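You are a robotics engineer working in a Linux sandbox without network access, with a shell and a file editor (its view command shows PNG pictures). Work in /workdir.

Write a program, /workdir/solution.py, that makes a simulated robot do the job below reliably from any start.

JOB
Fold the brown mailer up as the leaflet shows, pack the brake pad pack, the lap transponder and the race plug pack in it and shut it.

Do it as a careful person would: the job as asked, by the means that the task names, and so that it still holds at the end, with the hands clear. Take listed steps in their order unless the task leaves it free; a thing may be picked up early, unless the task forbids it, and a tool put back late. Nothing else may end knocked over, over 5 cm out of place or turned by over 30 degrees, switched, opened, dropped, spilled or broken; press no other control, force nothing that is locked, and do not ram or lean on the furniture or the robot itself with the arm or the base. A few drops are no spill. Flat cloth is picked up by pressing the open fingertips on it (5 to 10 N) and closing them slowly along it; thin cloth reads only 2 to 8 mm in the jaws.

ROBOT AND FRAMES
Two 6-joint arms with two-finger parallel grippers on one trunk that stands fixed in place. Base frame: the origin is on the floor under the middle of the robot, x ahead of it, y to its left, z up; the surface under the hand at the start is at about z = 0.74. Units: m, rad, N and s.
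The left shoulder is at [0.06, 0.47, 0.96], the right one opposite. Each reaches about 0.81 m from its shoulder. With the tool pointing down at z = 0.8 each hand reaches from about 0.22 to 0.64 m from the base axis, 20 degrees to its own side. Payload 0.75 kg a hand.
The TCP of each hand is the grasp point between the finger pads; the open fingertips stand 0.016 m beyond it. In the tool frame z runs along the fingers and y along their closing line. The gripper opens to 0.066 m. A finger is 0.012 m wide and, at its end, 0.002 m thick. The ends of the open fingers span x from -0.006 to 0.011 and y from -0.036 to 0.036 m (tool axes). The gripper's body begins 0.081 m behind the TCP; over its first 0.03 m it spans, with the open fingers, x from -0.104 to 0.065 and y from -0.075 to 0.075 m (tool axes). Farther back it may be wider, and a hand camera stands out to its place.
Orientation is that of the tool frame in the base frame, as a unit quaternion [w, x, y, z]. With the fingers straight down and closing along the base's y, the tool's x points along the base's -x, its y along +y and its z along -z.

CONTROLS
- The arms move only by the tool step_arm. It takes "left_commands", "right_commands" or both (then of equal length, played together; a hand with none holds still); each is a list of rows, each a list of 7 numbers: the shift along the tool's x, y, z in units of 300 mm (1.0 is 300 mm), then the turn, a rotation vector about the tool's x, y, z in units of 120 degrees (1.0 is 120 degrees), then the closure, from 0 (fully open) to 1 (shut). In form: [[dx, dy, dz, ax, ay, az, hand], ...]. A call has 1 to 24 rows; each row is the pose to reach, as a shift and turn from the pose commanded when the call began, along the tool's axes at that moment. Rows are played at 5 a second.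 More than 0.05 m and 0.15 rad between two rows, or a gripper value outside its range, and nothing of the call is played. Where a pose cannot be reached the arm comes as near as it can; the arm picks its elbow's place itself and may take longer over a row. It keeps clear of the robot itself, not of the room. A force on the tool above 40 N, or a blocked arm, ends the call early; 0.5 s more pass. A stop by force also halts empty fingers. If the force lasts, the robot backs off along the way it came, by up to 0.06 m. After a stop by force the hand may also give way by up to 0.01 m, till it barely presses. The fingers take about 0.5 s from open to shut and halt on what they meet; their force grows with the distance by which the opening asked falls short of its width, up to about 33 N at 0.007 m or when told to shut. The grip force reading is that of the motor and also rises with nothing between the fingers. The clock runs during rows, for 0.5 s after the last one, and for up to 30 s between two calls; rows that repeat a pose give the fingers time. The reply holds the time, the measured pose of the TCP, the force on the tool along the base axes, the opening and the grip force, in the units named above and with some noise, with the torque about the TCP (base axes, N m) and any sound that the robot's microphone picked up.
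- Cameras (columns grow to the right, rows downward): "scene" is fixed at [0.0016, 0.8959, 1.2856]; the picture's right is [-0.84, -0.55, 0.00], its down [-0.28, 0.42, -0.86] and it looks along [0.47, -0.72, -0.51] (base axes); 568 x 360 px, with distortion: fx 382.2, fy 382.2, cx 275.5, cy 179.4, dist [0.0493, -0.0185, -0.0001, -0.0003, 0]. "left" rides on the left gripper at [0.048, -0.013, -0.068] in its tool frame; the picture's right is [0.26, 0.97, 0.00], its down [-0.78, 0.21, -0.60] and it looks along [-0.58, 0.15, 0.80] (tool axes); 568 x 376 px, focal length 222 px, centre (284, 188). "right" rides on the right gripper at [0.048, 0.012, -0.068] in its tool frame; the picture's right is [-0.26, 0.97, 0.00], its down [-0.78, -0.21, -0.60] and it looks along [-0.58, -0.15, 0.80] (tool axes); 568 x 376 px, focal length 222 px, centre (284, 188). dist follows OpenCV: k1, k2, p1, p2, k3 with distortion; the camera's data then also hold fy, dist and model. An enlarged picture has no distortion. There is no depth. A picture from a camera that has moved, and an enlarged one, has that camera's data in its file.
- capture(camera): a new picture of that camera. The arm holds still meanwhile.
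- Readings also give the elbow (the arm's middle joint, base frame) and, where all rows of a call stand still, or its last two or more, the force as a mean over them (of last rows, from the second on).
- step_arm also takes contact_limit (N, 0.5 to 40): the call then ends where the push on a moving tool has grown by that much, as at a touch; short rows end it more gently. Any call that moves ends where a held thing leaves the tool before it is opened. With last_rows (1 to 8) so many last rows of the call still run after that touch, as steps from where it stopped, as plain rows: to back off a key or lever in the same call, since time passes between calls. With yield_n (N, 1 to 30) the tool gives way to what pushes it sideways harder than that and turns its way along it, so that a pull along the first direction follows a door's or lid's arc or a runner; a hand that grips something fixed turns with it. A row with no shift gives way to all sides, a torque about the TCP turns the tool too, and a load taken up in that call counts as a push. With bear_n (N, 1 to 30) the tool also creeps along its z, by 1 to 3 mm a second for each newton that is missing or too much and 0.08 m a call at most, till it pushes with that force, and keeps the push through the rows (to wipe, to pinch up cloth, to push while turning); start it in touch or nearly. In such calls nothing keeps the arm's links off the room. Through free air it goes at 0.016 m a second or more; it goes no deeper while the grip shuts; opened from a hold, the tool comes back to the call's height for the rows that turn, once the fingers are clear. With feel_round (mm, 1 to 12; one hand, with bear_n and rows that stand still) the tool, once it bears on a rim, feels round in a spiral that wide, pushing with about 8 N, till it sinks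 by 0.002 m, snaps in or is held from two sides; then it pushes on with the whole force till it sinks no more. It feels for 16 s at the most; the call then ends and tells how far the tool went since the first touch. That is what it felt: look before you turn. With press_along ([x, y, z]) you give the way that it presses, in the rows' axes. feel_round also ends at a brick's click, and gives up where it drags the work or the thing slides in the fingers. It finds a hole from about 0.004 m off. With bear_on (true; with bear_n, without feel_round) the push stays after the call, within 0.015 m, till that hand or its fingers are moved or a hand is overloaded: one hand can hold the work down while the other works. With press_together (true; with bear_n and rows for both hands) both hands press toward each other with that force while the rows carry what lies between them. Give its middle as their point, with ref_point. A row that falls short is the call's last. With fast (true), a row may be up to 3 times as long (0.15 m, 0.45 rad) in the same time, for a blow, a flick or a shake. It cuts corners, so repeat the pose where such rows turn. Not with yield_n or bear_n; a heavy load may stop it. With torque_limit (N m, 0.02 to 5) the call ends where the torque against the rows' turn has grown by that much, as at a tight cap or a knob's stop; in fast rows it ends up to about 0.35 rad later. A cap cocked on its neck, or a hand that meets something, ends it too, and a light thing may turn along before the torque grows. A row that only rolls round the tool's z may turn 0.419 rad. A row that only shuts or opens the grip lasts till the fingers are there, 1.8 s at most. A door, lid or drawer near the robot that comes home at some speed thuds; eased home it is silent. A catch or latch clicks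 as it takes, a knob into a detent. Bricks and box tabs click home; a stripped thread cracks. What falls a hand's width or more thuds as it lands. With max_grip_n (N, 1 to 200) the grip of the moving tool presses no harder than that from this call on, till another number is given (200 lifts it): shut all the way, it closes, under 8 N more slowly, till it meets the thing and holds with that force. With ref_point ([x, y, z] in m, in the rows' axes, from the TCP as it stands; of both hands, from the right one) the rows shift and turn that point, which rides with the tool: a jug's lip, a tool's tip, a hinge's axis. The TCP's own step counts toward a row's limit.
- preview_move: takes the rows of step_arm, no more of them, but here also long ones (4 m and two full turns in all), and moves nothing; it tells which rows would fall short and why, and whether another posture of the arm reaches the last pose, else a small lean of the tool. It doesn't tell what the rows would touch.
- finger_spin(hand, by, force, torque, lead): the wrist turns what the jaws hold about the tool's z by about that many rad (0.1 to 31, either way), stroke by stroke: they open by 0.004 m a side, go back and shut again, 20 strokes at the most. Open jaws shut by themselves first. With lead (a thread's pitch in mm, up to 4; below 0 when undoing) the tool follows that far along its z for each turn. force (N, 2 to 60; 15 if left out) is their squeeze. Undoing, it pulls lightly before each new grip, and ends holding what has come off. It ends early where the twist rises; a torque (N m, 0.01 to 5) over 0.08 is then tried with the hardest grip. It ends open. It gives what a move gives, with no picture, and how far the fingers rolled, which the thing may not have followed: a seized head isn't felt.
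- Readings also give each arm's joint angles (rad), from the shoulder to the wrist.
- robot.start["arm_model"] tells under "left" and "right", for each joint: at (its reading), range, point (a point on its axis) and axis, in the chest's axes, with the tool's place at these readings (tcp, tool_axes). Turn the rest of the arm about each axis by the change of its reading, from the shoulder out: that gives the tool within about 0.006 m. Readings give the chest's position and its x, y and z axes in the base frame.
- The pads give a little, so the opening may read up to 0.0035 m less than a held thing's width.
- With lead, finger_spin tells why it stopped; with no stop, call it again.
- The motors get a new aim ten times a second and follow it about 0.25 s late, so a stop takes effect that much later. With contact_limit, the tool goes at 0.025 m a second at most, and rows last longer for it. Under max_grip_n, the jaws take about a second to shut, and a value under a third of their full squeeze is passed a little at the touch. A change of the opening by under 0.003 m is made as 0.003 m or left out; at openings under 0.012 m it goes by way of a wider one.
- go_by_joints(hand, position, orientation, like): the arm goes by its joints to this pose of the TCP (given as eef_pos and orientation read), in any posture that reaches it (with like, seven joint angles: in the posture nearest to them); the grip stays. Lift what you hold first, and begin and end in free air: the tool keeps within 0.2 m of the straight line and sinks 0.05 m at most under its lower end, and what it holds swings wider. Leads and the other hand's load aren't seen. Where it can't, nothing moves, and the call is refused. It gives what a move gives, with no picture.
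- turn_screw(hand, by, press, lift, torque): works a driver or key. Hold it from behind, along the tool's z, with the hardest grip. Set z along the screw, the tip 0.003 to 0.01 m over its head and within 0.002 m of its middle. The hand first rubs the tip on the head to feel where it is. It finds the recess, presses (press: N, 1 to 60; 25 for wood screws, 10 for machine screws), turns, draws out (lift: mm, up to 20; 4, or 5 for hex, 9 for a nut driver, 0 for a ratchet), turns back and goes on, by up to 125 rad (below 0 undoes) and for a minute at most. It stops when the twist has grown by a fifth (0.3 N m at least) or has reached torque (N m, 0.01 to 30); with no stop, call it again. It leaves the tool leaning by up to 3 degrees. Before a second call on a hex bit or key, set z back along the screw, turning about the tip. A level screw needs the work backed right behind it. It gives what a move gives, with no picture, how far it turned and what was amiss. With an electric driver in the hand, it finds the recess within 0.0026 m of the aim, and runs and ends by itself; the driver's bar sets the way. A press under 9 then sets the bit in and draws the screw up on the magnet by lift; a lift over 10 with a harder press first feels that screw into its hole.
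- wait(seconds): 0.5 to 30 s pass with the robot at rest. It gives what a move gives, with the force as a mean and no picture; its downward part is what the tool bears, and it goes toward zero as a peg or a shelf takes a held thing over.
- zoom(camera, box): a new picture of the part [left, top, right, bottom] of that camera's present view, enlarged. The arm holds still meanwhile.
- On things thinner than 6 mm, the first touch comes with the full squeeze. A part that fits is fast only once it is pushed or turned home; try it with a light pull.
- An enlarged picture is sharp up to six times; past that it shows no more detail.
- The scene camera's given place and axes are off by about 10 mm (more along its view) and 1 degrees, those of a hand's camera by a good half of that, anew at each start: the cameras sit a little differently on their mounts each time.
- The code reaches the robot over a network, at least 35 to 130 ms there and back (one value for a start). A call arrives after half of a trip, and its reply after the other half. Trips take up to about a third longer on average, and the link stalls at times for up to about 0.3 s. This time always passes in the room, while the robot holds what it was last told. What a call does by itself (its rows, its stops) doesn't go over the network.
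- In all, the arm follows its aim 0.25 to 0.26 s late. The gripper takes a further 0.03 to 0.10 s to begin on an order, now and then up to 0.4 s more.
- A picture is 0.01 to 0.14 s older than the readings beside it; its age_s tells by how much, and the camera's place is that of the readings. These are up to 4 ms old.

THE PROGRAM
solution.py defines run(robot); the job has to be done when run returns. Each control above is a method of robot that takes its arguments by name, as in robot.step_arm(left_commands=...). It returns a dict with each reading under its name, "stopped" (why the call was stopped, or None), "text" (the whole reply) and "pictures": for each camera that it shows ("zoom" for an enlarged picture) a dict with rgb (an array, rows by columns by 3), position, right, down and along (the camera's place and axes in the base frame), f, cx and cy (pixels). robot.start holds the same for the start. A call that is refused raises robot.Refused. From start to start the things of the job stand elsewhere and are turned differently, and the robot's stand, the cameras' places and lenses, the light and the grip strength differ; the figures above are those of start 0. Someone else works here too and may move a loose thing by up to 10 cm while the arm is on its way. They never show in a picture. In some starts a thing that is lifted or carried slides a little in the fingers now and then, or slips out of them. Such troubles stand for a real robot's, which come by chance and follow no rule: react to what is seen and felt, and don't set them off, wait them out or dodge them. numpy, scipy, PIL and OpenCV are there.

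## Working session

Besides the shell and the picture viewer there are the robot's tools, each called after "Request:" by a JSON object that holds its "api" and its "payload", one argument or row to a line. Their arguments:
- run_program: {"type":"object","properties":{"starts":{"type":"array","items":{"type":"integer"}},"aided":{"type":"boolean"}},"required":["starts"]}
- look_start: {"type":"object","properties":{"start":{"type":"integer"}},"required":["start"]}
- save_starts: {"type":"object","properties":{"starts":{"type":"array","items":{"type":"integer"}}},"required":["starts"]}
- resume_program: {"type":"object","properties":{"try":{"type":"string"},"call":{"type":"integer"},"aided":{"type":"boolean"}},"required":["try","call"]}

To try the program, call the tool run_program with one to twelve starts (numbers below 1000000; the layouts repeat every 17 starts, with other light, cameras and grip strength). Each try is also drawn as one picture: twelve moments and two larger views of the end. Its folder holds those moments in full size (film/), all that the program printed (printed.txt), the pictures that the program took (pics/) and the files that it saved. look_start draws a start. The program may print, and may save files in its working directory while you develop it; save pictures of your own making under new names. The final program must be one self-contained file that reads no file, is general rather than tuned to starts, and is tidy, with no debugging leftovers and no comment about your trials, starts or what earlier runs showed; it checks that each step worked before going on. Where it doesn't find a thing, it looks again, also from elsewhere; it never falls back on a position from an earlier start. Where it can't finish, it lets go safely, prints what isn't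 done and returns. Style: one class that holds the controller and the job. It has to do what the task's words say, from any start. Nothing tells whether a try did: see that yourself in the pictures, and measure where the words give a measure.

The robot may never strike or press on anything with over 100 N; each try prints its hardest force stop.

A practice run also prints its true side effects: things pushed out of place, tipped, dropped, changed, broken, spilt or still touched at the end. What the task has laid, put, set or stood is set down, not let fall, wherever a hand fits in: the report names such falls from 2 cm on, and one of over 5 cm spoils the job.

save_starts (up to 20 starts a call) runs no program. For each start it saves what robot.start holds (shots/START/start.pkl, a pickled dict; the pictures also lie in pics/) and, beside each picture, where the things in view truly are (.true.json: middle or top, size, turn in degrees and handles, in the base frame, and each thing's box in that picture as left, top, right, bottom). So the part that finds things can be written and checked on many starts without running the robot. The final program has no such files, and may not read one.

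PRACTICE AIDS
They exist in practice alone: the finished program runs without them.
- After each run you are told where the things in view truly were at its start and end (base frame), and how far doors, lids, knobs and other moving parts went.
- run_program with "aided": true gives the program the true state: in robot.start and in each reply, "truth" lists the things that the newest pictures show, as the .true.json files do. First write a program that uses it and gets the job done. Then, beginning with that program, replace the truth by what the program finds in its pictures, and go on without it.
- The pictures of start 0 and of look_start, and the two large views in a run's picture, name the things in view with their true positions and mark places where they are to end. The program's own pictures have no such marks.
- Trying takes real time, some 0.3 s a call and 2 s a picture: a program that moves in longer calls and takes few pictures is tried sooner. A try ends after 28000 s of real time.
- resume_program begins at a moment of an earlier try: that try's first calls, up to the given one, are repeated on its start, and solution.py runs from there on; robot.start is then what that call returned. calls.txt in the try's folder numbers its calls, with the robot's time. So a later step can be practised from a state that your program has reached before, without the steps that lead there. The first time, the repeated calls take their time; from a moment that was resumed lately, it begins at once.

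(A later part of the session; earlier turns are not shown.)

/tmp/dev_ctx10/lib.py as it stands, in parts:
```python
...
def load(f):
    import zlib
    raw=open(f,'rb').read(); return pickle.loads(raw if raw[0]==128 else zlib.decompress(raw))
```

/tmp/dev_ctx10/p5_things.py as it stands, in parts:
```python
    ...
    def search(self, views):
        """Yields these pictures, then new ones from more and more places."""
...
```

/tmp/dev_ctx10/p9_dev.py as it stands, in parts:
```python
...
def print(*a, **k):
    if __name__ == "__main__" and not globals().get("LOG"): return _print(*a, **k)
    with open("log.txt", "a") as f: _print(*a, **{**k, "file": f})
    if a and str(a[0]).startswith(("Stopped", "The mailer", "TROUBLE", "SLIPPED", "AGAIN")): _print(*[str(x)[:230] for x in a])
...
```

View /workdir/runs/065_start107/film.png

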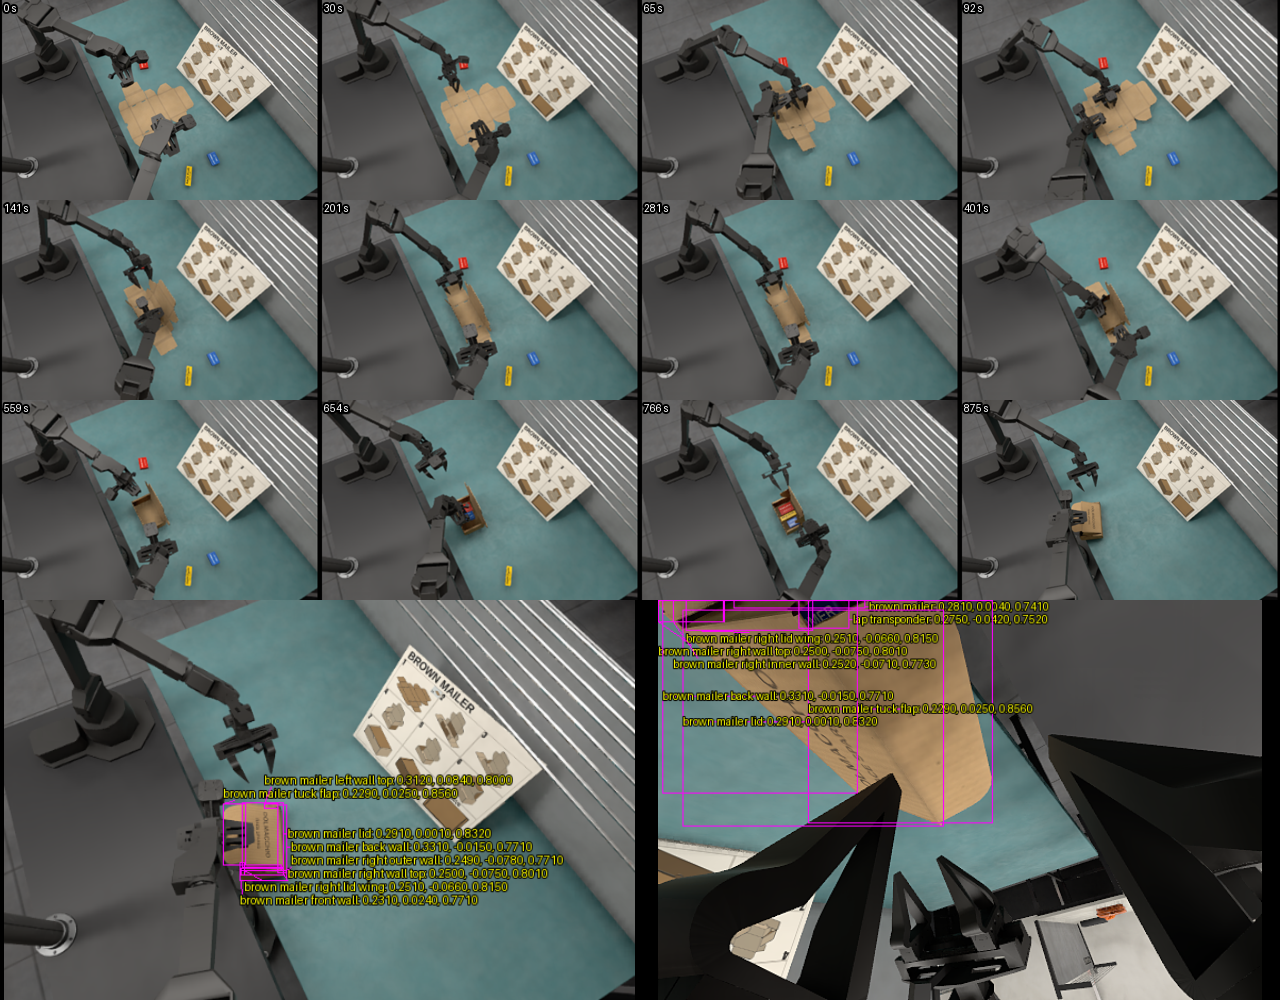

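```bash
cd /workdir && for d in data/06[1235]_*; do echo -n "$d: "; awk '/wings over/{f=1} f' $d/log.txt | grep -E "^\[(obs|105|lid 62|62)" | sed -n '2,12p' | sed -E 's/.*l (\[[^]]*\])\/(\[[^]]*\]).*/\2/' | grep -v obs | tr -s ' ' | tr '\n' ' '; echo; done
```

```text
data/062_11: [-1.6 -1.1 -3.4] [-2.9 -0.5 -4.2] [-3. -0.5 -4.3] [-4.1 -0.3 -5.3] [-4.2 -0.5 -5.3] [-3.7 -0.7 -5.4] [-3.6 -0.6 -5.5] [-1.6 -0.6 -6.1] 
data/062_12: [-1.2 -2.1 -3.3] [-1.5 -2. -3.4] [-1.5 -2. -3.4] [-1.5 -1.7 -3.6] [-1.2 -1.9 -3.7] [-1. -1.7 -3.8] [-1.1 -1.7 -3.8] [-2. -1.6 -6. ] 
data/062_14: [-3. -3. -5.3] [-3.9 -2.7 -5.7] [-3.9 -2.6 -5.7] [-3.4 -2.3 -5.8] [-3.4 -2.4 -5.8] [-3.6 -2.4 -5.9] [-3.4 -2.3 -6.1] [-2.3 -1.8 -6.3] 
data/062_15: [-2.3 -1.3 -4.7] [-3. -1. -4.9] [-2.7 -1.2 -4.9] [-3.3 -1. -5.3] [-3.4 -1. -5.3] [-2.9 -1.1 -5.3] [-2.9 -0.8 -5.4] [-1.8 -1.3 -5. ] 
data/062_16: [-3.2 -1.8 -5. ] [-3.7 -1.6 -5.3] [-3.7 -1.6 -5.3] [-3.7 -1.3 -5.4] [-3.2 -1.4 -5.4] [-3.5 -1.4 -5.5] [-3.5 -1.3 -5.5] [-3.2 -1.2 -5.7] [-3.6 -0.9 -5.8] [-3.8 -1.4 -5.6] [-3.5 -1.1 -5.7] 
data/062_5: [-0. -2. -3.4] [-0.3 -1.6 -3.5] [-0.8 -1.5 -3.5] [-1.4 -1.4 -3.6] [-1.1 -1.5 -3.6] [-1.3 -1.7 -3.8] [-1.3 -1.4 -4.3] [-1.6 -0.8 -6. ] 
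data/062_6: [-2.2 -0.5 -4.3] [-2.2 -0.2 -4.5] [-2.3 -0.2 -4.5] [-2.7 -0.2 -4.6] [-2.7 -0.2 -4.6] [-2.3 -0.3 -4.7] [-2.1 -1.4 -4.4] [-2.9 -1. -6.3] 
data/062_8: [-1.3 -2. -2.9] [-2.7 -1.8 -3.9] [-2.7 -1.8 -4. ] [-2.3 -1.3 -4.2] [-2.3 -1.5 -4.3] [-2.1 -1.3 -4.3] [-2.1 -1.3 -4.5] [-2.5 -1.5 -7. ] 
data/063_102: 
data/063_103: [-1.3 -1. -3.3] [-1.8 -0.8 -3.5] [-1.8 -1. -3.6] [-1.8 -0.9 -3.6] [-1.7 -0.8 -3.7] [-3.4 -1. -5.1] [-3.1 -0.8 -5.2] [-2.8 -0.9 -5.9] 
data/063_104: [ 0.4 -1.4 -1.8] [-0.1 -1.2 -2.1] [-0. -1.2 -2.1] [-0.1 -1.1 -2.2] [-0.3 -1. -2.3] [-1.9 -1.3 -3.8] [-2.3 -1.2 -3.7] [-1.6 -1.7 -4.9] 
data/063_105: [-2. -1. -3.7] [-2.3 -0.8 -3.9] [-2.3 -0.8 -3.9] [-2.5 -0.7 -4.1] [-2.4 -0.6 -4.1] [-2.4 -0.7 -4.2] [-3.3 -0.6 -5.6] [-1.9 -1.4 -6.4] 
data/063_106: [-1.4 -1.3 -3.1] [-2. -1.2 -4. ] [-2.1 -1.2 -4.1] [-2.2 -1.1 -4.2] [-2.5 -0.8 -4.9] [-2.5 -0.8 -4.9] [-3.1 -0.7 -4.7] [-2.4 -1.1 -5.7] 
data/063_109: [-1.5 -2.2 -3.4] [-2.4 -1.7 -4.2] [-2.4 -1.8 -4.2] [-1.5 -1.6 -4.1] [-3.1 -1.5 -4.9] [-4.1 -1.3 -6.1] [-4.6 -1.4 -6.1] [-2.7 -1.2 -6.5] 
data/063_110: 
data/063_111: [-2.4 -3.1 -4.6] [-2.8 -2.7 -4.7] [-2.8 -2.6 -4.7] [-3. -2.6 -4.9] [-3.1 -2.6 -5. ] [-2.3 -2.6 -5.1] [-2.6 -2.5 -5. ] [-2.8 -2.1 -7. ] 
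data/063_112: [-0.3 -0.8 -2.3] [-0.4 -0.5 -2.6] [-0.4 -0.5 -2.6] [-0.8 -0.4 -2.7] [-1.2 -0.4 -3. ] [-2.3 -1. -3.4] [-2.2 -0.7 -3.6] [-2.1 -2.2 -6.6] 
data/063_115: [-1.4 -0.2 -0.8] [-1.6 0. -0.9] [-1.7 0. -1. ] [-1.5 0.3 -1.1] [-1.8 0.3 -1.2] [-1.8 0.2 -1.3] [-1.7 0.5 -1.3] [-2. -0.9 -5.6] 
data/063_117: 
data/063_118: [-2. -1.7 -3.8] [-2.1 -1.5 -3.9] [-2. -1.4 -3.9] [-2.2 -1.4 -4.1] [-2.1 -1.2 -4.2] [-2.1 -1.3 -4.3] [-1.4 -1.1 -4.3] [-1.8 -1.3 -5.8] 
data/065_102: [-0.3 -2.4 -3.3] [-0.3 -2.1 -3.5] [-0.3 -2. -3.6] [-1. -1.6 -3.9] [-1.4 -1.6 -4.1] [-1.8 -2. -4.4] [-1.9 -1.8 -4.4] [-2.8 -2. -6.6] 
data/065_107: [-1.7 -1.3 -4.2] [-2.2 -0.8 -4.3] [-2.3 -1. -4.3] [-13.1 -7.3 -24.8] [-14.2 -10.9 -26.7] [-11.4 -13.1 -26.3] [ -9.8 -13. -26. ] [-10.5 -14. -26.7] [-10.2 -13.5 -26.4] [ -5.6 -16.9 -26.8] 
data/065_108: [ 1.8 -0.5 1.4] [ 1.3 -0.5 1.2] [ 1.2 -0.3 1.1] [ 1.1 -0.3 1.1] [ 1.1 -0.2 1. ] [ 1. -0.2 0.9] [ 0.9 -0.1 0.8] [-3.2 -1.7 -6. ] 
data/065_110: [-1.3 -1.9 -2.7] [-1.9 -1. -3.3] [-1.9 -0.9 -3.3] [-2.3 -0.9 -3.5] [-3. -1. -4.1] [-3.9 -1.1 -4.5] [-3.9 -1. -4.8] [-2.4 -2.3 -6.4] 
data/065_113: [-1.8 -1.4 -3.2] [-2.1 -1.1 -3.4] [-2.2 -1.1 -3.5] [-2.6 -0.8 -3.7] [-2.6 -0.8 -3.8] [-2.5 -0.9 -3.8] [-2.4 -0.9 -3.9] [-1.8 -1.3 -5.6] 
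data/065_114: [-0.1 -2.7 -2.7] [-0.4 -2.6 -2.8] [-0.4 -2.6 -2.8] [-1. -2.3 -3.1] [-1. -2.6 -3.2] [-1.2 -2.6 -3.2] [-1.1 -2.2 -3.2] [-1.3 -0.9 -5.4] 
data/065_116: [-1.4 -1.8 -3.6] [-1.8 -1.5 -3.8] [-1.9 -1.5 -3.9] [-1.8 -0.9 -4. ] [-1.7 -1. -4.2] [-1.9 -1.1 -4.3] [-2. -1. -4.3] [-2.2 -1.4 -5.4] 
data/065_117: [-0.5 -0.3 -4. ] [-2.4 -0.4 -5.1] [-2.5 -0.4 -5.2] [-2.4 -0.2 -5.3] [-2.6 -0.3 -5.3] [-3.2 -0.6 -5.9] [-3.6 -0.4 -6.1] [-1.9 -0.8 -5.6] 
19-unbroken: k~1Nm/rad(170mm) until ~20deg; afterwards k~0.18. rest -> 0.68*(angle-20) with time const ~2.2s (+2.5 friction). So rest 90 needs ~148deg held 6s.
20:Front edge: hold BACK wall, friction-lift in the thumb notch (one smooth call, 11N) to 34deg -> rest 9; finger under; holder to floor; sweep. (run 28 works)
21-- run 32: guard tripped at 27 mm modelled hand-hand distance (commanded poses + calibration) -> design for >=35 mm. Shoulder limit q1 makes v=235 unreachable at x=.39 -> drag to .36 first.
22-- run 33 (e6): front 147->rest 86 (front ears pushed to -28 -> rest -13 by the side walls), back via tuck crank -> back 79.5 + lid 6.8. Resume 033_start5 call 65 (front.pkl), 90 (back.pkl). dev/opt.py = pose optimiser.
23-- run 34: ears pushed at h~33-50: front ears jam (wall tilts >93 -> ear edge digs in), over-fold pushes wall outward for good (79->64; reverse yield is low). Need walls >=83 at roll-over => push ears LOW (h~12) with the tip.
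--
```

```bash
cd /workdir && cat dev/pics.py; cat dev/t_obs.py | head -60; ls data/065_107 | tail -30
```

```text
"""pics.py run[_startN] first count cols [scale] [filter]: montage of the run's pictures (negative first counts from the end)"""
import sys,glob,cv2,numpy as np
r=sys.argv[1].split('_'); run=glob.glob('/workdir/runs/%03d_start%s'%(int(r[0]),r[1] if len(r)>1 else '*'))[0]; fs=sorted(glob.glob(run+'/pics/*.png'),key=lambda f:int(f.split('/')[-1].split('_')[0]))
if len(sys.argv)>6: fs=[f for f in fs if any(k in f.split('/')[-1] for k in sys.argv[6].split(','))]
a=int(sys.argv[2]); n=int(sys.argv[3]); c=int(sys.argv[4]); sc=float(sys.argv[5]) if len(sys.argv)>5 else 1
fs=fs[a:][:n]; ims=[cv2.resize(cv2.imread(f),None,fx=sc,fy=sc,interpolation=cv2.INTER_AREA) for f in fs]
h=max(i.shape[0] for i in ims);w=max(i.shape[1] for i in ims); W=np.zeros((h*((len(ims)+c-1)//c),w*c,3),'u1')
for k,(i,f) in enumerate(zip(ims,fs)):
    i=(255*(i/255.)**.8).astype('u1'); cv2.putText(i,f.split('/')[-1][:-4],(3,14),0,.45,(0,255,255),1); W[k//c*h:k//c*h+i.shape[0],k%c*w:k%c*w+i.shape[1]]=i
cv2.imwrite('/tmp/a.png',W)
import sys,time
exec(open('/workdir/dev/obs.py').read())
cv2.setNumThreads(1)
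def ab(n): return "".join(w[0] for w in n.split()).upper() if " " in n else n
def one(f,draw=False):
    o=obs(f)
    if not o['label'].startswith('obs'): return
    p,a,known,m=truth_state(o)
    s=Packer(Fake(shot(0))); s.place,s.angles,s.base=o['place'],o['angles'],o['base']
    if m and m['tilt']>5: s.base='back'
    cr=[c for c in o['label'][4:].split(',') if c]; t=time.time(); V=o['views']
    for v in V: s.evidence(v,V)
    x,sd,q=s.fit_mailer(V,cr)
    c=s.folded(x); ctr=c[0][0]+c[1][0]@[0,0,.0014]
    e=np.r_[(ctr[:2]-p[:2])*1000,np.degrees(wrap(x[2]-p[2]))]; E={n:x[3+i]-a[n] for i,n in enumerate(PANELS) if n in known}
    if draw:
        ims=[]
        for v in V:
            im=bright(v['image']); im[v['hidden']]=im[v['hidden']]//2+np.uint8([40,0,60])
            for px in s.in_sight(v,x,c)[1]: cv2.circle(im,(int(px[0]*16-8),int(px[1]*16-8)),12,(0,255,0),-1,cv2.LINE_AA,4)
            ims.append(im)
        return ims
    return '%s q%.2f %5.1f %5.1f %5.1f %.0fs | %s | %s'%(f[14:-4].replace('/o','/'),q,*e,time.time()-t,' '.join('%s %.0f%+.1f(%.1f)'%(ab(n),a[n],E.get(n,np.nan),sd[3+list(PANELS).index(n)]) for n in cr),' '.join('%s %.0f%+.0f'%(ab(n),a[n],d) for n,d in E.items() if abs(d)>3 and n not in cr))
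if __name__=='__main__':
    if sys.argv[1]=='draw':
        save('/tmp/a.png',tile(sum([one('/workdir/data/%s/o%s.pkl'%tuple(a.split('/')),True) for a in sys.argv[2:]],[]),3))
    else:
        from multiprocessing import Pool
        fs=sum([sorted(glob.glob('/workdir/data/%s/o*.pkl'%a)) for a in sys.argv[1:]],[])
        for r in Pool(2).imap(one,fs):
            if r: print(r)
s303.pkl
s310.pkl
s336.pkl
s383.pkl
s411.pkl
s423.pkl
s427.pkl
s433.pkl
s438.pkl
s442.pkl
s448.pkl
s452.pkl
s457.pkl
s460.pkl
s465.pkl
s468.pkl
s47.pkl
s473.pkl
s476.pkl
s52.pkl
s60.pkl
s65.pkl
s68.pkl
s72.pkl
s74.pkl
s80.pkl
s83.pkl
s89.pkl
s96.pkl
s99.pkl
```

```bash
cd /workdir && python3 - <<'E'
import pickle,glob
for d in ['065_107','065_110','062_14']:
  for f in sorted(glob.glob('data/%s/o*.pkl'%d))[-19:]:
    o=pickle.load(open(f,'rb'))
    if not o['label'].startswith('obs'): continue
    t=o['truth']; print(f[5:],o['label'][:24].ljust(24),{''.join(w[0] for w in k.split()):v['now'] for k,v in sorted(t.items()) if 'now' in v and 'ear' not in k}, t.get('brown mailer',{}).get('centre'),t.get('brown mailer',{}).get('tilt'))
E
python3 dev/t_obs.py draw 065_107/448 065_107/457
```

```text
065_107/o336.pkl obs:                     {'liw': 98.1, 'llw': 1.2, 'low': 89.6, 'lwt': 81.1, 'riw': 98.5, 'rlw': 0.2, 'row': 89.6, 'rwt': 80.7} [0.372, -0.005, 0.741] 0
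065_107/o383.pkl obs:                     {'liw': 98.1, 'llw': 1.2, 'low': 89.6, 'lwt': 81.1, 'riw': 98.5, 'rlw': 0.2, 'row': 89.6, 'rwt': 80.7} [0.371, -0.005, 0.741] 0
065_107/o411.pkl obs:                     {'liw': 98.1, 'llw': 1.2, 'low': 89.6, 'lwt': 81.1, 'riw': 98.5, 'rlw': 0.2, 'row': 89.6, 'rwt': 80.7} [0.371, -0.005, 0.741] 0
065_107/o423.pkl obs:left wing,right wing {'liw': 98.1, 'llw': 47.0, 'low': 89.6, 'lwt': 81.1, 'l': 5.2, 'riw': 98.5, 'rlw': 49.4, 'row': 89.6, 'rwt': 80.7, 'tf': 0.0} [0.378, -0.005, 0.741] 0
065_107/o433.pkl obs:left wing,right wing {'liw': 98.1, 'llw': 84.1, 'low': 89.6, 'lwt': 81.1, 'riw': 98.5, 'rlw': 90.9, 'row': 89.6, 'rwt': 80.7} [0.379, -0.007, 0.741] 0
065_107/o438.pkl obs:lid,tuck             {'bw': 90.2, 'fw': 89.5, 'liw': 98.1, 'llw': 84.0, 'low': 89.6, 'lwt': 81.1, 'l': 4.6, 'rlw': 90.8, 'tf': 0.0} [0.379, -0.007, 0.741] 0
065_107/o448.pkl obs:lid,tuck             {'bw': 90.7, 'fw': 89.5, 'liw': 98.1, 'llw': 84.0, 'low': 89.6, 'lwt': 81.1, 'l': 0.8, 'rlw': 90.8, 'tf': 55.5} [0.381, -0.007, 0.741] 0
065_107/o457.pkl obs:lid,tuck             {'bw': 91.3, 'fw': 89.5, 'liw': 97.3, 'llw': 83.7, 'low': 89.6, 'lwt': 81.9, 'l': 11.2, 'rlw': 90.6, 'tf': 55.5} [0.31, -0.004, 0.741] 0
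065_107/o465.pkl obs:lid,tuck             {'bw': 91.2, 'fw': 89.5, 'liw': 97.3, 'llw': 83.6, 'low': 89.6, 'lwt': 81.9, 'l': 11.7, 'rlw': 90.5, 'tf': 55.5} [0.262, 0.013, 0.741] 0
065_107/o473.pkl obs:lid,tuck             {'bw': 91.1, 'liw': 85.4, 'llw': 85.5, 'low': 89.6, 'lwt': 94.9, 'l': 32.6, 'rlw': 90.5, 'rwt': 80.8, 'tf': 47.8} [0.258, 0.019, 0.742] 0
065_110/o359.pkl obs:                     {'liw': 98.2, 'llw': 0.2, 'low': 89.6, 'lwt': 81.0, 'riw': 97.8, 'rlw': 0.1, 'row': 89.6, 'rwt': 81.4} [0.374, -0.007, 0.741] 0
065_110/o386.pkl obs:                     {'liw': 98.2, 'llw': 0.2, 'low': 89.6, 'lwt': 81.0, 'riw': 97.8, 'rlw': 0.1, 'row': 89.6, 'rwt': 81.4} [0.374, -0.007, 0.741] 0
065_110/o412.pkl obs:                     {'liw': 98.2, 'llw': 0.2, 'low': 89.6, 'lwt': 81.0, 'riw': 97.8, 'rlw': 0.1, 'row': 89.6, 'rwt': 81.4} [0.374, -0.007, 0.741] 0
065_110/o424.pkl obs:left wing,right wing {'liw': 98.2, 'llw': 48.5, 'low': 89.6, 'lwt': 81.0, 'l': 5.4, 'riw': 97.8, 'rlw': 48.0, 'row': 89.6, 'rwt': 81.4, 'tf': -0.0} [0.378, -0.007, 0.741] 0
065_110/o434.pkl obs:left wing,right wing {'liw': 98.2, 'llw': 91.9, 'low': 89.6, 'lwt': 81.0, 'riw': 97.8, 'rlw': 90.7, 'row': 89.6, 'rwt': 81.4} [0.379, -0.007, 0.741] 0
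065_110/o439.pkl obs:lid,tuck             {'bw': 90.1, 'fw': 89.4, 'liw': 98.2, 'llw': 91.8, 'low': 89.9, 'lwt': 81.0, 'l': 4.8, 'rlw': 90.6, 'tf': -0.0} [0.379, -0.007, 0.741] 0
065_110/o449.pkl obs:lid,tuck             {'bw': 90.7, 'fw': 89.5, 'liw': 98.2, 'llw': 91.8, 'low': 89.9, 'lwt': 81.0, 'l': 0.8, 'rlw': 90.6, 'tf': 54.8} [0.381, -0.006, 0.741] 0
065_110/o457.pkl obs:lid,tuck             {'bw': 90.8, 'fw': 89.5, 'liw': 98.2, 'llw': 91.8, 'low': 89.8, 'lwt': 81.0, 'l': 34.5, 'rlw': 90.6, 'tf': 54.8} [0.381, -0.007, 0.741] 0
065_110/o467.pkl obs:lid,tuck             {'bw': 91.2, 'fw': 89.2, 'liw': 98.2, 'llw': 91.8, 'low': 90.2, 'lwt': 81.0, 'l': 91.2, 'rwt': 81.5, 'tf': 88.3} [0.381, -0.007, 0.741] 0
065_110/o474.pkl obs:lid                  {'liw': 98.2, 'llw': 91.8, 'low': 89.6, 'lwt': 81.1, 'riw': 97.8, 'rlw': 90.6, 'row': 89.6, 'rwt': 81.5} [0.381, -0.007, 0.741] 0
062_14/o355.pkl obs:                     {'liw': 96.9, 'llw': 0.2, 'low': 89.6, 'lwt': 82.3, 'riw': 98.0, 'rlw': 0.2, 'row': 89.6, 'rwt': 81.2} [0.372, 0.001, 0.741] 0
062_14/o381.pkl obs:                     {'liw': 96.9, 'llw': 0.2, 'low': 89.6, 'lwt': 82.3, 'riw': 98.0, 'rlw': 0.2, 'row': 89.6, 'rwt': 81.2} [0.371, 0.001, 0.741] 0
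062_14/o408.pkl obs:                     {'liw': 96.9, 'llw': 0.2, 'low': 89.6, 'lwt': 82.3, 'riw': 98.0, 'rlw': 0.2, 'row': 89.6, 'rwt': 81.2} [0.371, 0.002, 0.741] 0
062_14/o420.pkl obs:left wing,right wing {'liw': 96.9, 'llw': 47.5, 'low': 89.6, 'lwt': 82.3, 'l': 4.9, 'riw': 98.0, 'rlw': 49.5, 'row': 89.6, 'rwt': 81.2, 'tf': -0.0} [0.378, 0.002, 0.741] 0
062_14/o430.pkl obs:left wing,right wing {'liw': 96.9, 'llw': 87.5, 'low': 89.6, 'lwt': 82.3, 'riw': 98.0, 'rlw': 89.4, 'row': 89.6, 'rwt': 81.2} [0.381, 0.001, 0.741] 0
062_14/o435.pkl obs:lid,tuck             {'bw': 90.1, 'fw': 89.5, 'liw': 96.9, 'llw': 87.4, 'low': 89.5, 'lwt': 82.3, 'l': 4.7, 'rlw': 89.4, 'tf': -0.0} [0.381, 0.001, 0.742] 0
062_14/o445.pkl obs:lid,tuck             {'bw': 90.6, 'fw': 89.5, 'liw': 96.9, 'llw': 87.4, 'low': 89.6, 'lwt': 82.3, 'l': 0.8, 'rlw': 89.3, 'tf': 55.6} [0.383, 0.002, 0.741] 0
062_14/o453.pkl obs:lid,tuck             {'bw': 90.8, 'fw': 89.5, 'liw': 96.9, 'llw': 87.4, 'low': 90.0, 'lwt': 82.3, 'l': 34.2, 'rlw': 89.3, 'tf': 55.6} [0.383, 0.002, 0.741] 0
062_14/o463.pkl obs:lid,tuck             {'bw': 91.2, 'fw': 89.2, 'liw': 96.9, 'llw': 89.0, 'low': 90.2, 'lwt': 82.3, 'l': 90.7, 'rwt': 81.2, 'tf': 88.9} [0.383, 0.002, 0.741] 0
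062_14/o470.pkl obs:lid                  {'liw': 96.9, 'llw': 89.0, 'low': 89.6, 'lwt': 82.4, 'riw': 98.0, 'rlw': 89.3, 'row': 89.6, 'rwt': 81.2} [0.383, 0.002, 0.741] 0
```

View /tmp/a.png

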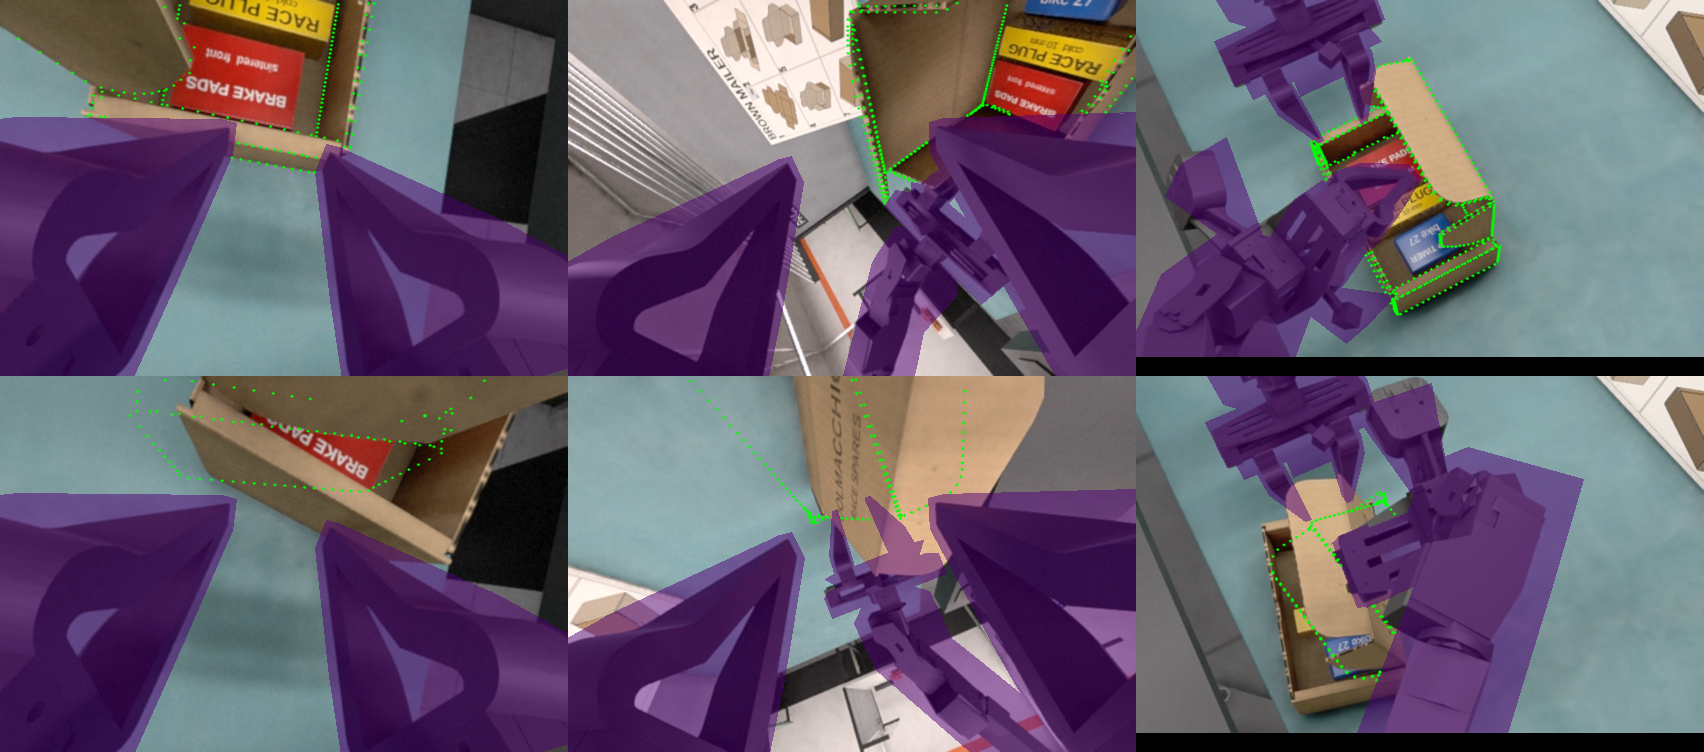

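```bash
cd /workdir && python3 - <<'E'
import pickle,glob,re
for d in sorted(glob.glob('data/0[56]*_*')):
  try: L=open(d+'/log.txt').read().split('\n')
  except: continue
  for i,l in enumerate(L):
    if 'wings over' in l and L[i+1].startswith('[obs'):
        n=re.search(r'#(\d+)',L[i+1])[1]; t=pickle.load(open(d+'/o%s.pkl'%n,'rb'))['truth']
        print(d[5:].ljust(8),re.sub(' +',' ',L[i-1].split('moved')[1])[:48].ljust(48),'|',re.sub(' +',' ',' '.join(re.findall(r'/(\[[^\]]*\])',l))).ljust(34),re.sub(' +',' ',L[i+1].split('moved')[1])[:50].ljust(50),t.get('left lid wing',{}).get('now'),t.get('right lid wing',{}).get('now'))
E
for d in runs/06[235]_*; do grep -o "lid wing turns[^;]*" $d/printed.txt 2>/dev/null | head -2; done | head; ls runs/065_start107; grep -n "42[3-9]\|43[0-3]" runs/065_start107/calls.txt | head -20
```

```text
060_10    [ 3. -1. -1.] lid=4 LW=49 RW=48 |               | [-5.6 8. 1.9] [4.7 8.5 0.2]         [ 3. -0. 0.] lid=3 LW=91 RW=92 |                  90.2 90.7
060_13    [ 7. -0. 0.] lid=5 LW=49 RW=50 |                | [-3.9 7.1 1.1] [4.8 7.4 1.6]        [ 3. 0. -0.] lid=5 tuck=-1 LW=91 RW=91 |          89.9 90.0
060_2     [ 6. -1. 0.] lid=4 LW=49 RW=50 |                | [-2.5 6.8 1.5] [4.1 7.5 1.2]        [3. 1. 1.] lid=3 LW=89 RW=91 |                    88.5 89.7
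060_7     [ 4. -1. 0.] lid=4 LW=49 RW=50 |                | [-4. 6.9 1. ] [4.5 8.8 1.5]         [ 3. -2. 0.] lid=4 LW=90 RW=92 |                  90.1 91.1
060_9     [8. 1. 1.] lid=6 LW=49 RW=50 |                  | [-4.1 7.4 1.1] [6.7 7.9 2.3]        [ 2. 0. -1.] lid=5 LW=92 RW=92(89) |              91.0 89.3
062_11    [ 7. -1. 0.] lid=7 LW=49 RW=50 |                | [-2.5 7.4 1.2] [4.8 6.7 0.6]        [3. 0. 0.] lid=4 LW=93(90) RW=90 |                89.5 90.1
062_12    [2. 0. 0.] lid=4 LW=49 RW=50 |                  | [-4.3 6.9 0.7] [4.8 7.7 1.5]        [ 3. -1. -0.] lid=4 LW=92 RW=90 |                 90.2 90.5
062_14    [7. 0. 1.] lid=5 LW=49 RW=51 |                  | [-3.7 6.6 0.4] [4.2 7.1 1.2]        [ 3. -0. 0.] lid=4 tuck=-0 LW=87 RW=90 |          87.5 89.4
062_15    [ 5. -1. 0.] lid=-0 LW=48 RW=50 |               | [-3. 8.8 2.2] [4. 7.8 0.4]          [ 5. 1. -1.] lid=0 tuck=-0 LW=92 RW=89 |          92.6 89.3
062_16    [ 7. -2. -0.] front=89 lid=5 LW=49 RW=50 |      | [-2.5 5.8 0.8] [2. 7.2 1.2]         [3. 1. 0.] lid=4 LW=88 RW=95(91) |                87.9 91.2
062_5     [4. 0. 0.] lid=1 LW=49 RW=49 |                  | [-4.4 7.1 1.8] [3.6 7.6 0.3]        [ 5. -1. 1.] lid=2 LW=90 RW=92 |                  90.9 91.2
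062_6     [5. 0. 0.] lid=2 LW=48 RW=50 |                  | [-4. 7.6 1.9] [3.8 6.4 1.2]         [ 3. -0. 0.] lid=3 LW=92 RW=91 |                  91.4 90.8
062_8     [5. 0. 0.] lid=1 LW=49 RW=50 |                  | [-4.6 6.8 1.3] [4.6 7.7 1. ]        [ 5. -0. 0.] lid=2 LW=89 RW=91 |                  90.3 90.2
063_103   [ 7. -0. 1.] lid=6 LW=47 RW=50 |                | [-4. 6.7 0.8] [3.7 6.6 1.9]         [ 3. -1. 0.] lid=4 LW=90 RW=89 |                  90.1 88.5
063_104   [ 6. -0. 1.] lid=6 LW=48 RW=51 |                | [-2.8 6.5 2. ] [2.8 6.7 2.1]        [ 3. 1. -0.] lid=5 LW=94(91) RW=94(91) |          90.8 90.8
063_105   [ 4. -1. -0.] lid=3 LW=49 RW=49 |               | [-3.5 6. 0.9] [4.8 7.7 0.5]         [4. 1. 0.] lid=2 tuck=1 LW=88 RW=92 |             89.8 90.2
063_106   [ 5. -1. 2.] lid=4 LW=47 RW=51 |                | [-2.1 6.5 0.9] [2.3 5.4 0.6]        [3. 0. 1.] lid=3 LW=92 RW=87 |                    91.6 86.6
063_109   [ 7. -2. 2.] front=89 lid=5 LW=47 RW=51 |       | [-4.4 5.5 0.9] [2.4 6.9 1.7]        [ 3. -1. 0.] front=86 lid=5 LW=90 RW=93(90) |     88.9 90.3
063_111   [ 7. -0. -0.] lid=5 LW=49 RW=47 |               | [-4.7 8.2 0.5] [4.4 9.8 1.7]        [ 2. 2. -0.] lid=4 LW=91 RW=92(88) |              90.2 88.5
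063_112   [6. 1. 1.] lid=2 LW=47 RW=51 |                  | [-4.1 7. 1. ] [5.1 6.3 0.3]         [ 4. -0. 0.] lid=2 LW=89 RW=91 |                  90.2 90.5
063_115   [7. 1. 1.] lid=6 LW=48 RW=50 |                  | [-3.4 7.8 1.2] [4.7 8. 1.2]         [ 2. 4. -0.] lid=4 LW=94 RW=89 |                  93.2 88.3
063_118   [6. 1. 1.] lid=4 LW=48 RW=51 |                  | [-4.3 7.8 1. ] [5.1 7.7 1. ]        [ 4. 0. -0.] lid=3 tuck=-1 LW=90 RW=90 |          89.9 89.7
065_102   [ 7. -1. 0.] lid=3 LW=48 RW=50 |                | [-2.6 7.5 1.8] [3.8 6.5 0.9]        [4. 0. 0.] lid=4 LW=93 RW=92 |                    91.8 90.8
065_107   [6. 0. 1.] lid=6 LW=46 RW=50 |                  | [-5.5 5.1 1.6] [2.7 5.2 1.7]        [ 2. -2. 1.] lid=4 LW=85 RW=94(91) |              84.1 90.9
065_108   [ 4. -1. 0.] lid=7 LW=48 RW=49 |                | [-4.6 8.7 1.4] [5.8 9.2 1.5]        [ 1. 1. -1.] lid=4 LW=92 RW=91 |                  90.5 89.5
065_110   [ 3. -1. 0.] lid=5 LW=49 RW=49 |                | [-3.1 6.6 0.5] [4.5 6.9 0.3]        [2. 1. 0.] lid=4 LW=92 RW=91 |                    91.9 90.7
065_113   [ 7. -1. 1.] lid=2 LW=49 RW=50 |                | [-3.5 6.3 1.6] [4.1 7.1 1.8]        [ 5. -1. 1.] lid=2 LW=93(90) RW=92 |              90.4 91.2
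065_114   [ 4. -0. 1.] lid=3 LW=48 RW=50 |                | [-2.4 6.2 2.1] [1.4 6.2 2.1]        [ 2. -2. 0.] lid=3 tuck=2 LW=89 RW=87 |           89.1 88.4
065_116   [ 7. -1. 1.] lid=5 LW=47 RW=51 |                | [-2.6 5.9 1.3] [4.1 7.1 0.8]        [ 4. 2. -0.] lid=4 LW=91 RW=92(90) |              89.3 90.2
065_117   [ 8. -1. 2.] lid=0 LW=47 RW=52 |                | [-3.3 8.6 1.2] [4.4 6.7 0.6]        [6. 1. 1.] lid=0 tuck=0 LW=93 RW=92 |             91.5 91.1
calls.txt
film
film.png
log.txt
o020.pkl
o047.pkl
o052.pkl
o065.pkl
o072.pkl
o080.pkl
o089.pkl
o096.pkl
o107.pkl
o119.pkl
o125.pkl
o130.pkl
o140.pkl
o151.pkl
o158.pkl
o165.pkl
o172.pkl
o182.pkl
o193.pkl
o200.pkl
o207.pkl
o214.pkl
o228.pkl
o236.pkl
o245.pkl
o256.pkl
o261.pkl
o275.pkl
o283.pkl
o292.pkl
o303.pkl
o310.pkl
o314.pkl
o324.pkl
o328.pkl
o336.pkl
o343.pkl
o361.pkl
o371.pkl
o375.pkl
o383.pkl
o389.pkl
o399.pkl
o403.pkl
o411.pkl
o423.pkl
o433.pkl
o438.pkl
o448.pkl
o457.pkl
o465.pkl
o473.pkl
pics
printed.txt
s107.pkl
s111.pkl
s119.pkl
s125.pkl
s130.pkl
s134.pkl
s140.pkl
s145.pkl
s151.pkl
s158.pkl
s165.pkl
s172.pkl
s176.pkl
s182.pkl
s187.pkl
s193.pkl
s200.pkl
s207.pkl
s214.pkl
s222.pkl
s228.pkl
s229.pkl
s231.pkl
s236.pkl
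s239.pkl
s245.pkl
s248.pkl
s256.pkl
s261.pkl
s269.pkl
s275.pkl
s276.pkl
s278.pkl
s283.pkl
s286.pkl
s292.pkl
s295.pkl
s303.pkl
s310.pkl
s336.pkl
s383.pkl
s411.pkl
s423.pkl
s427.pkl
s433.pkl
s438.pkl
s442.pkl
s448.pkl
s452.pkl
s457.pkl
s460.pkl
s465.pkl
s468.pkl
s47.pkl
s473.pkl
s476.pkl
s52.pkl
s60.pkl
s65.pkl
s68.pkl
s72.pkl
s74.pkl
s80.pkl
s83.pkl
s89.pkl
s96.pkl
s99.pkl
solution.py
237:237 424.6 s step_arm
238:238 428.4 s step_arm
239:239 432.2 s step_arm
240:240 433.4 s step_arm
423:423 743.7 s zoom
424:424 749.2 s step_arm
425:425 752.6 s step_arm
426:426 756.3 s step_arm
427:427 762.8 s wait
428:428 766.5 s step_arm
429:429 768.5 s step_arm
430:430 770.2 s step_arm
431:431 770.3 s capture
432:432 770.3 s capture
433:433 770.4 s zoom
```

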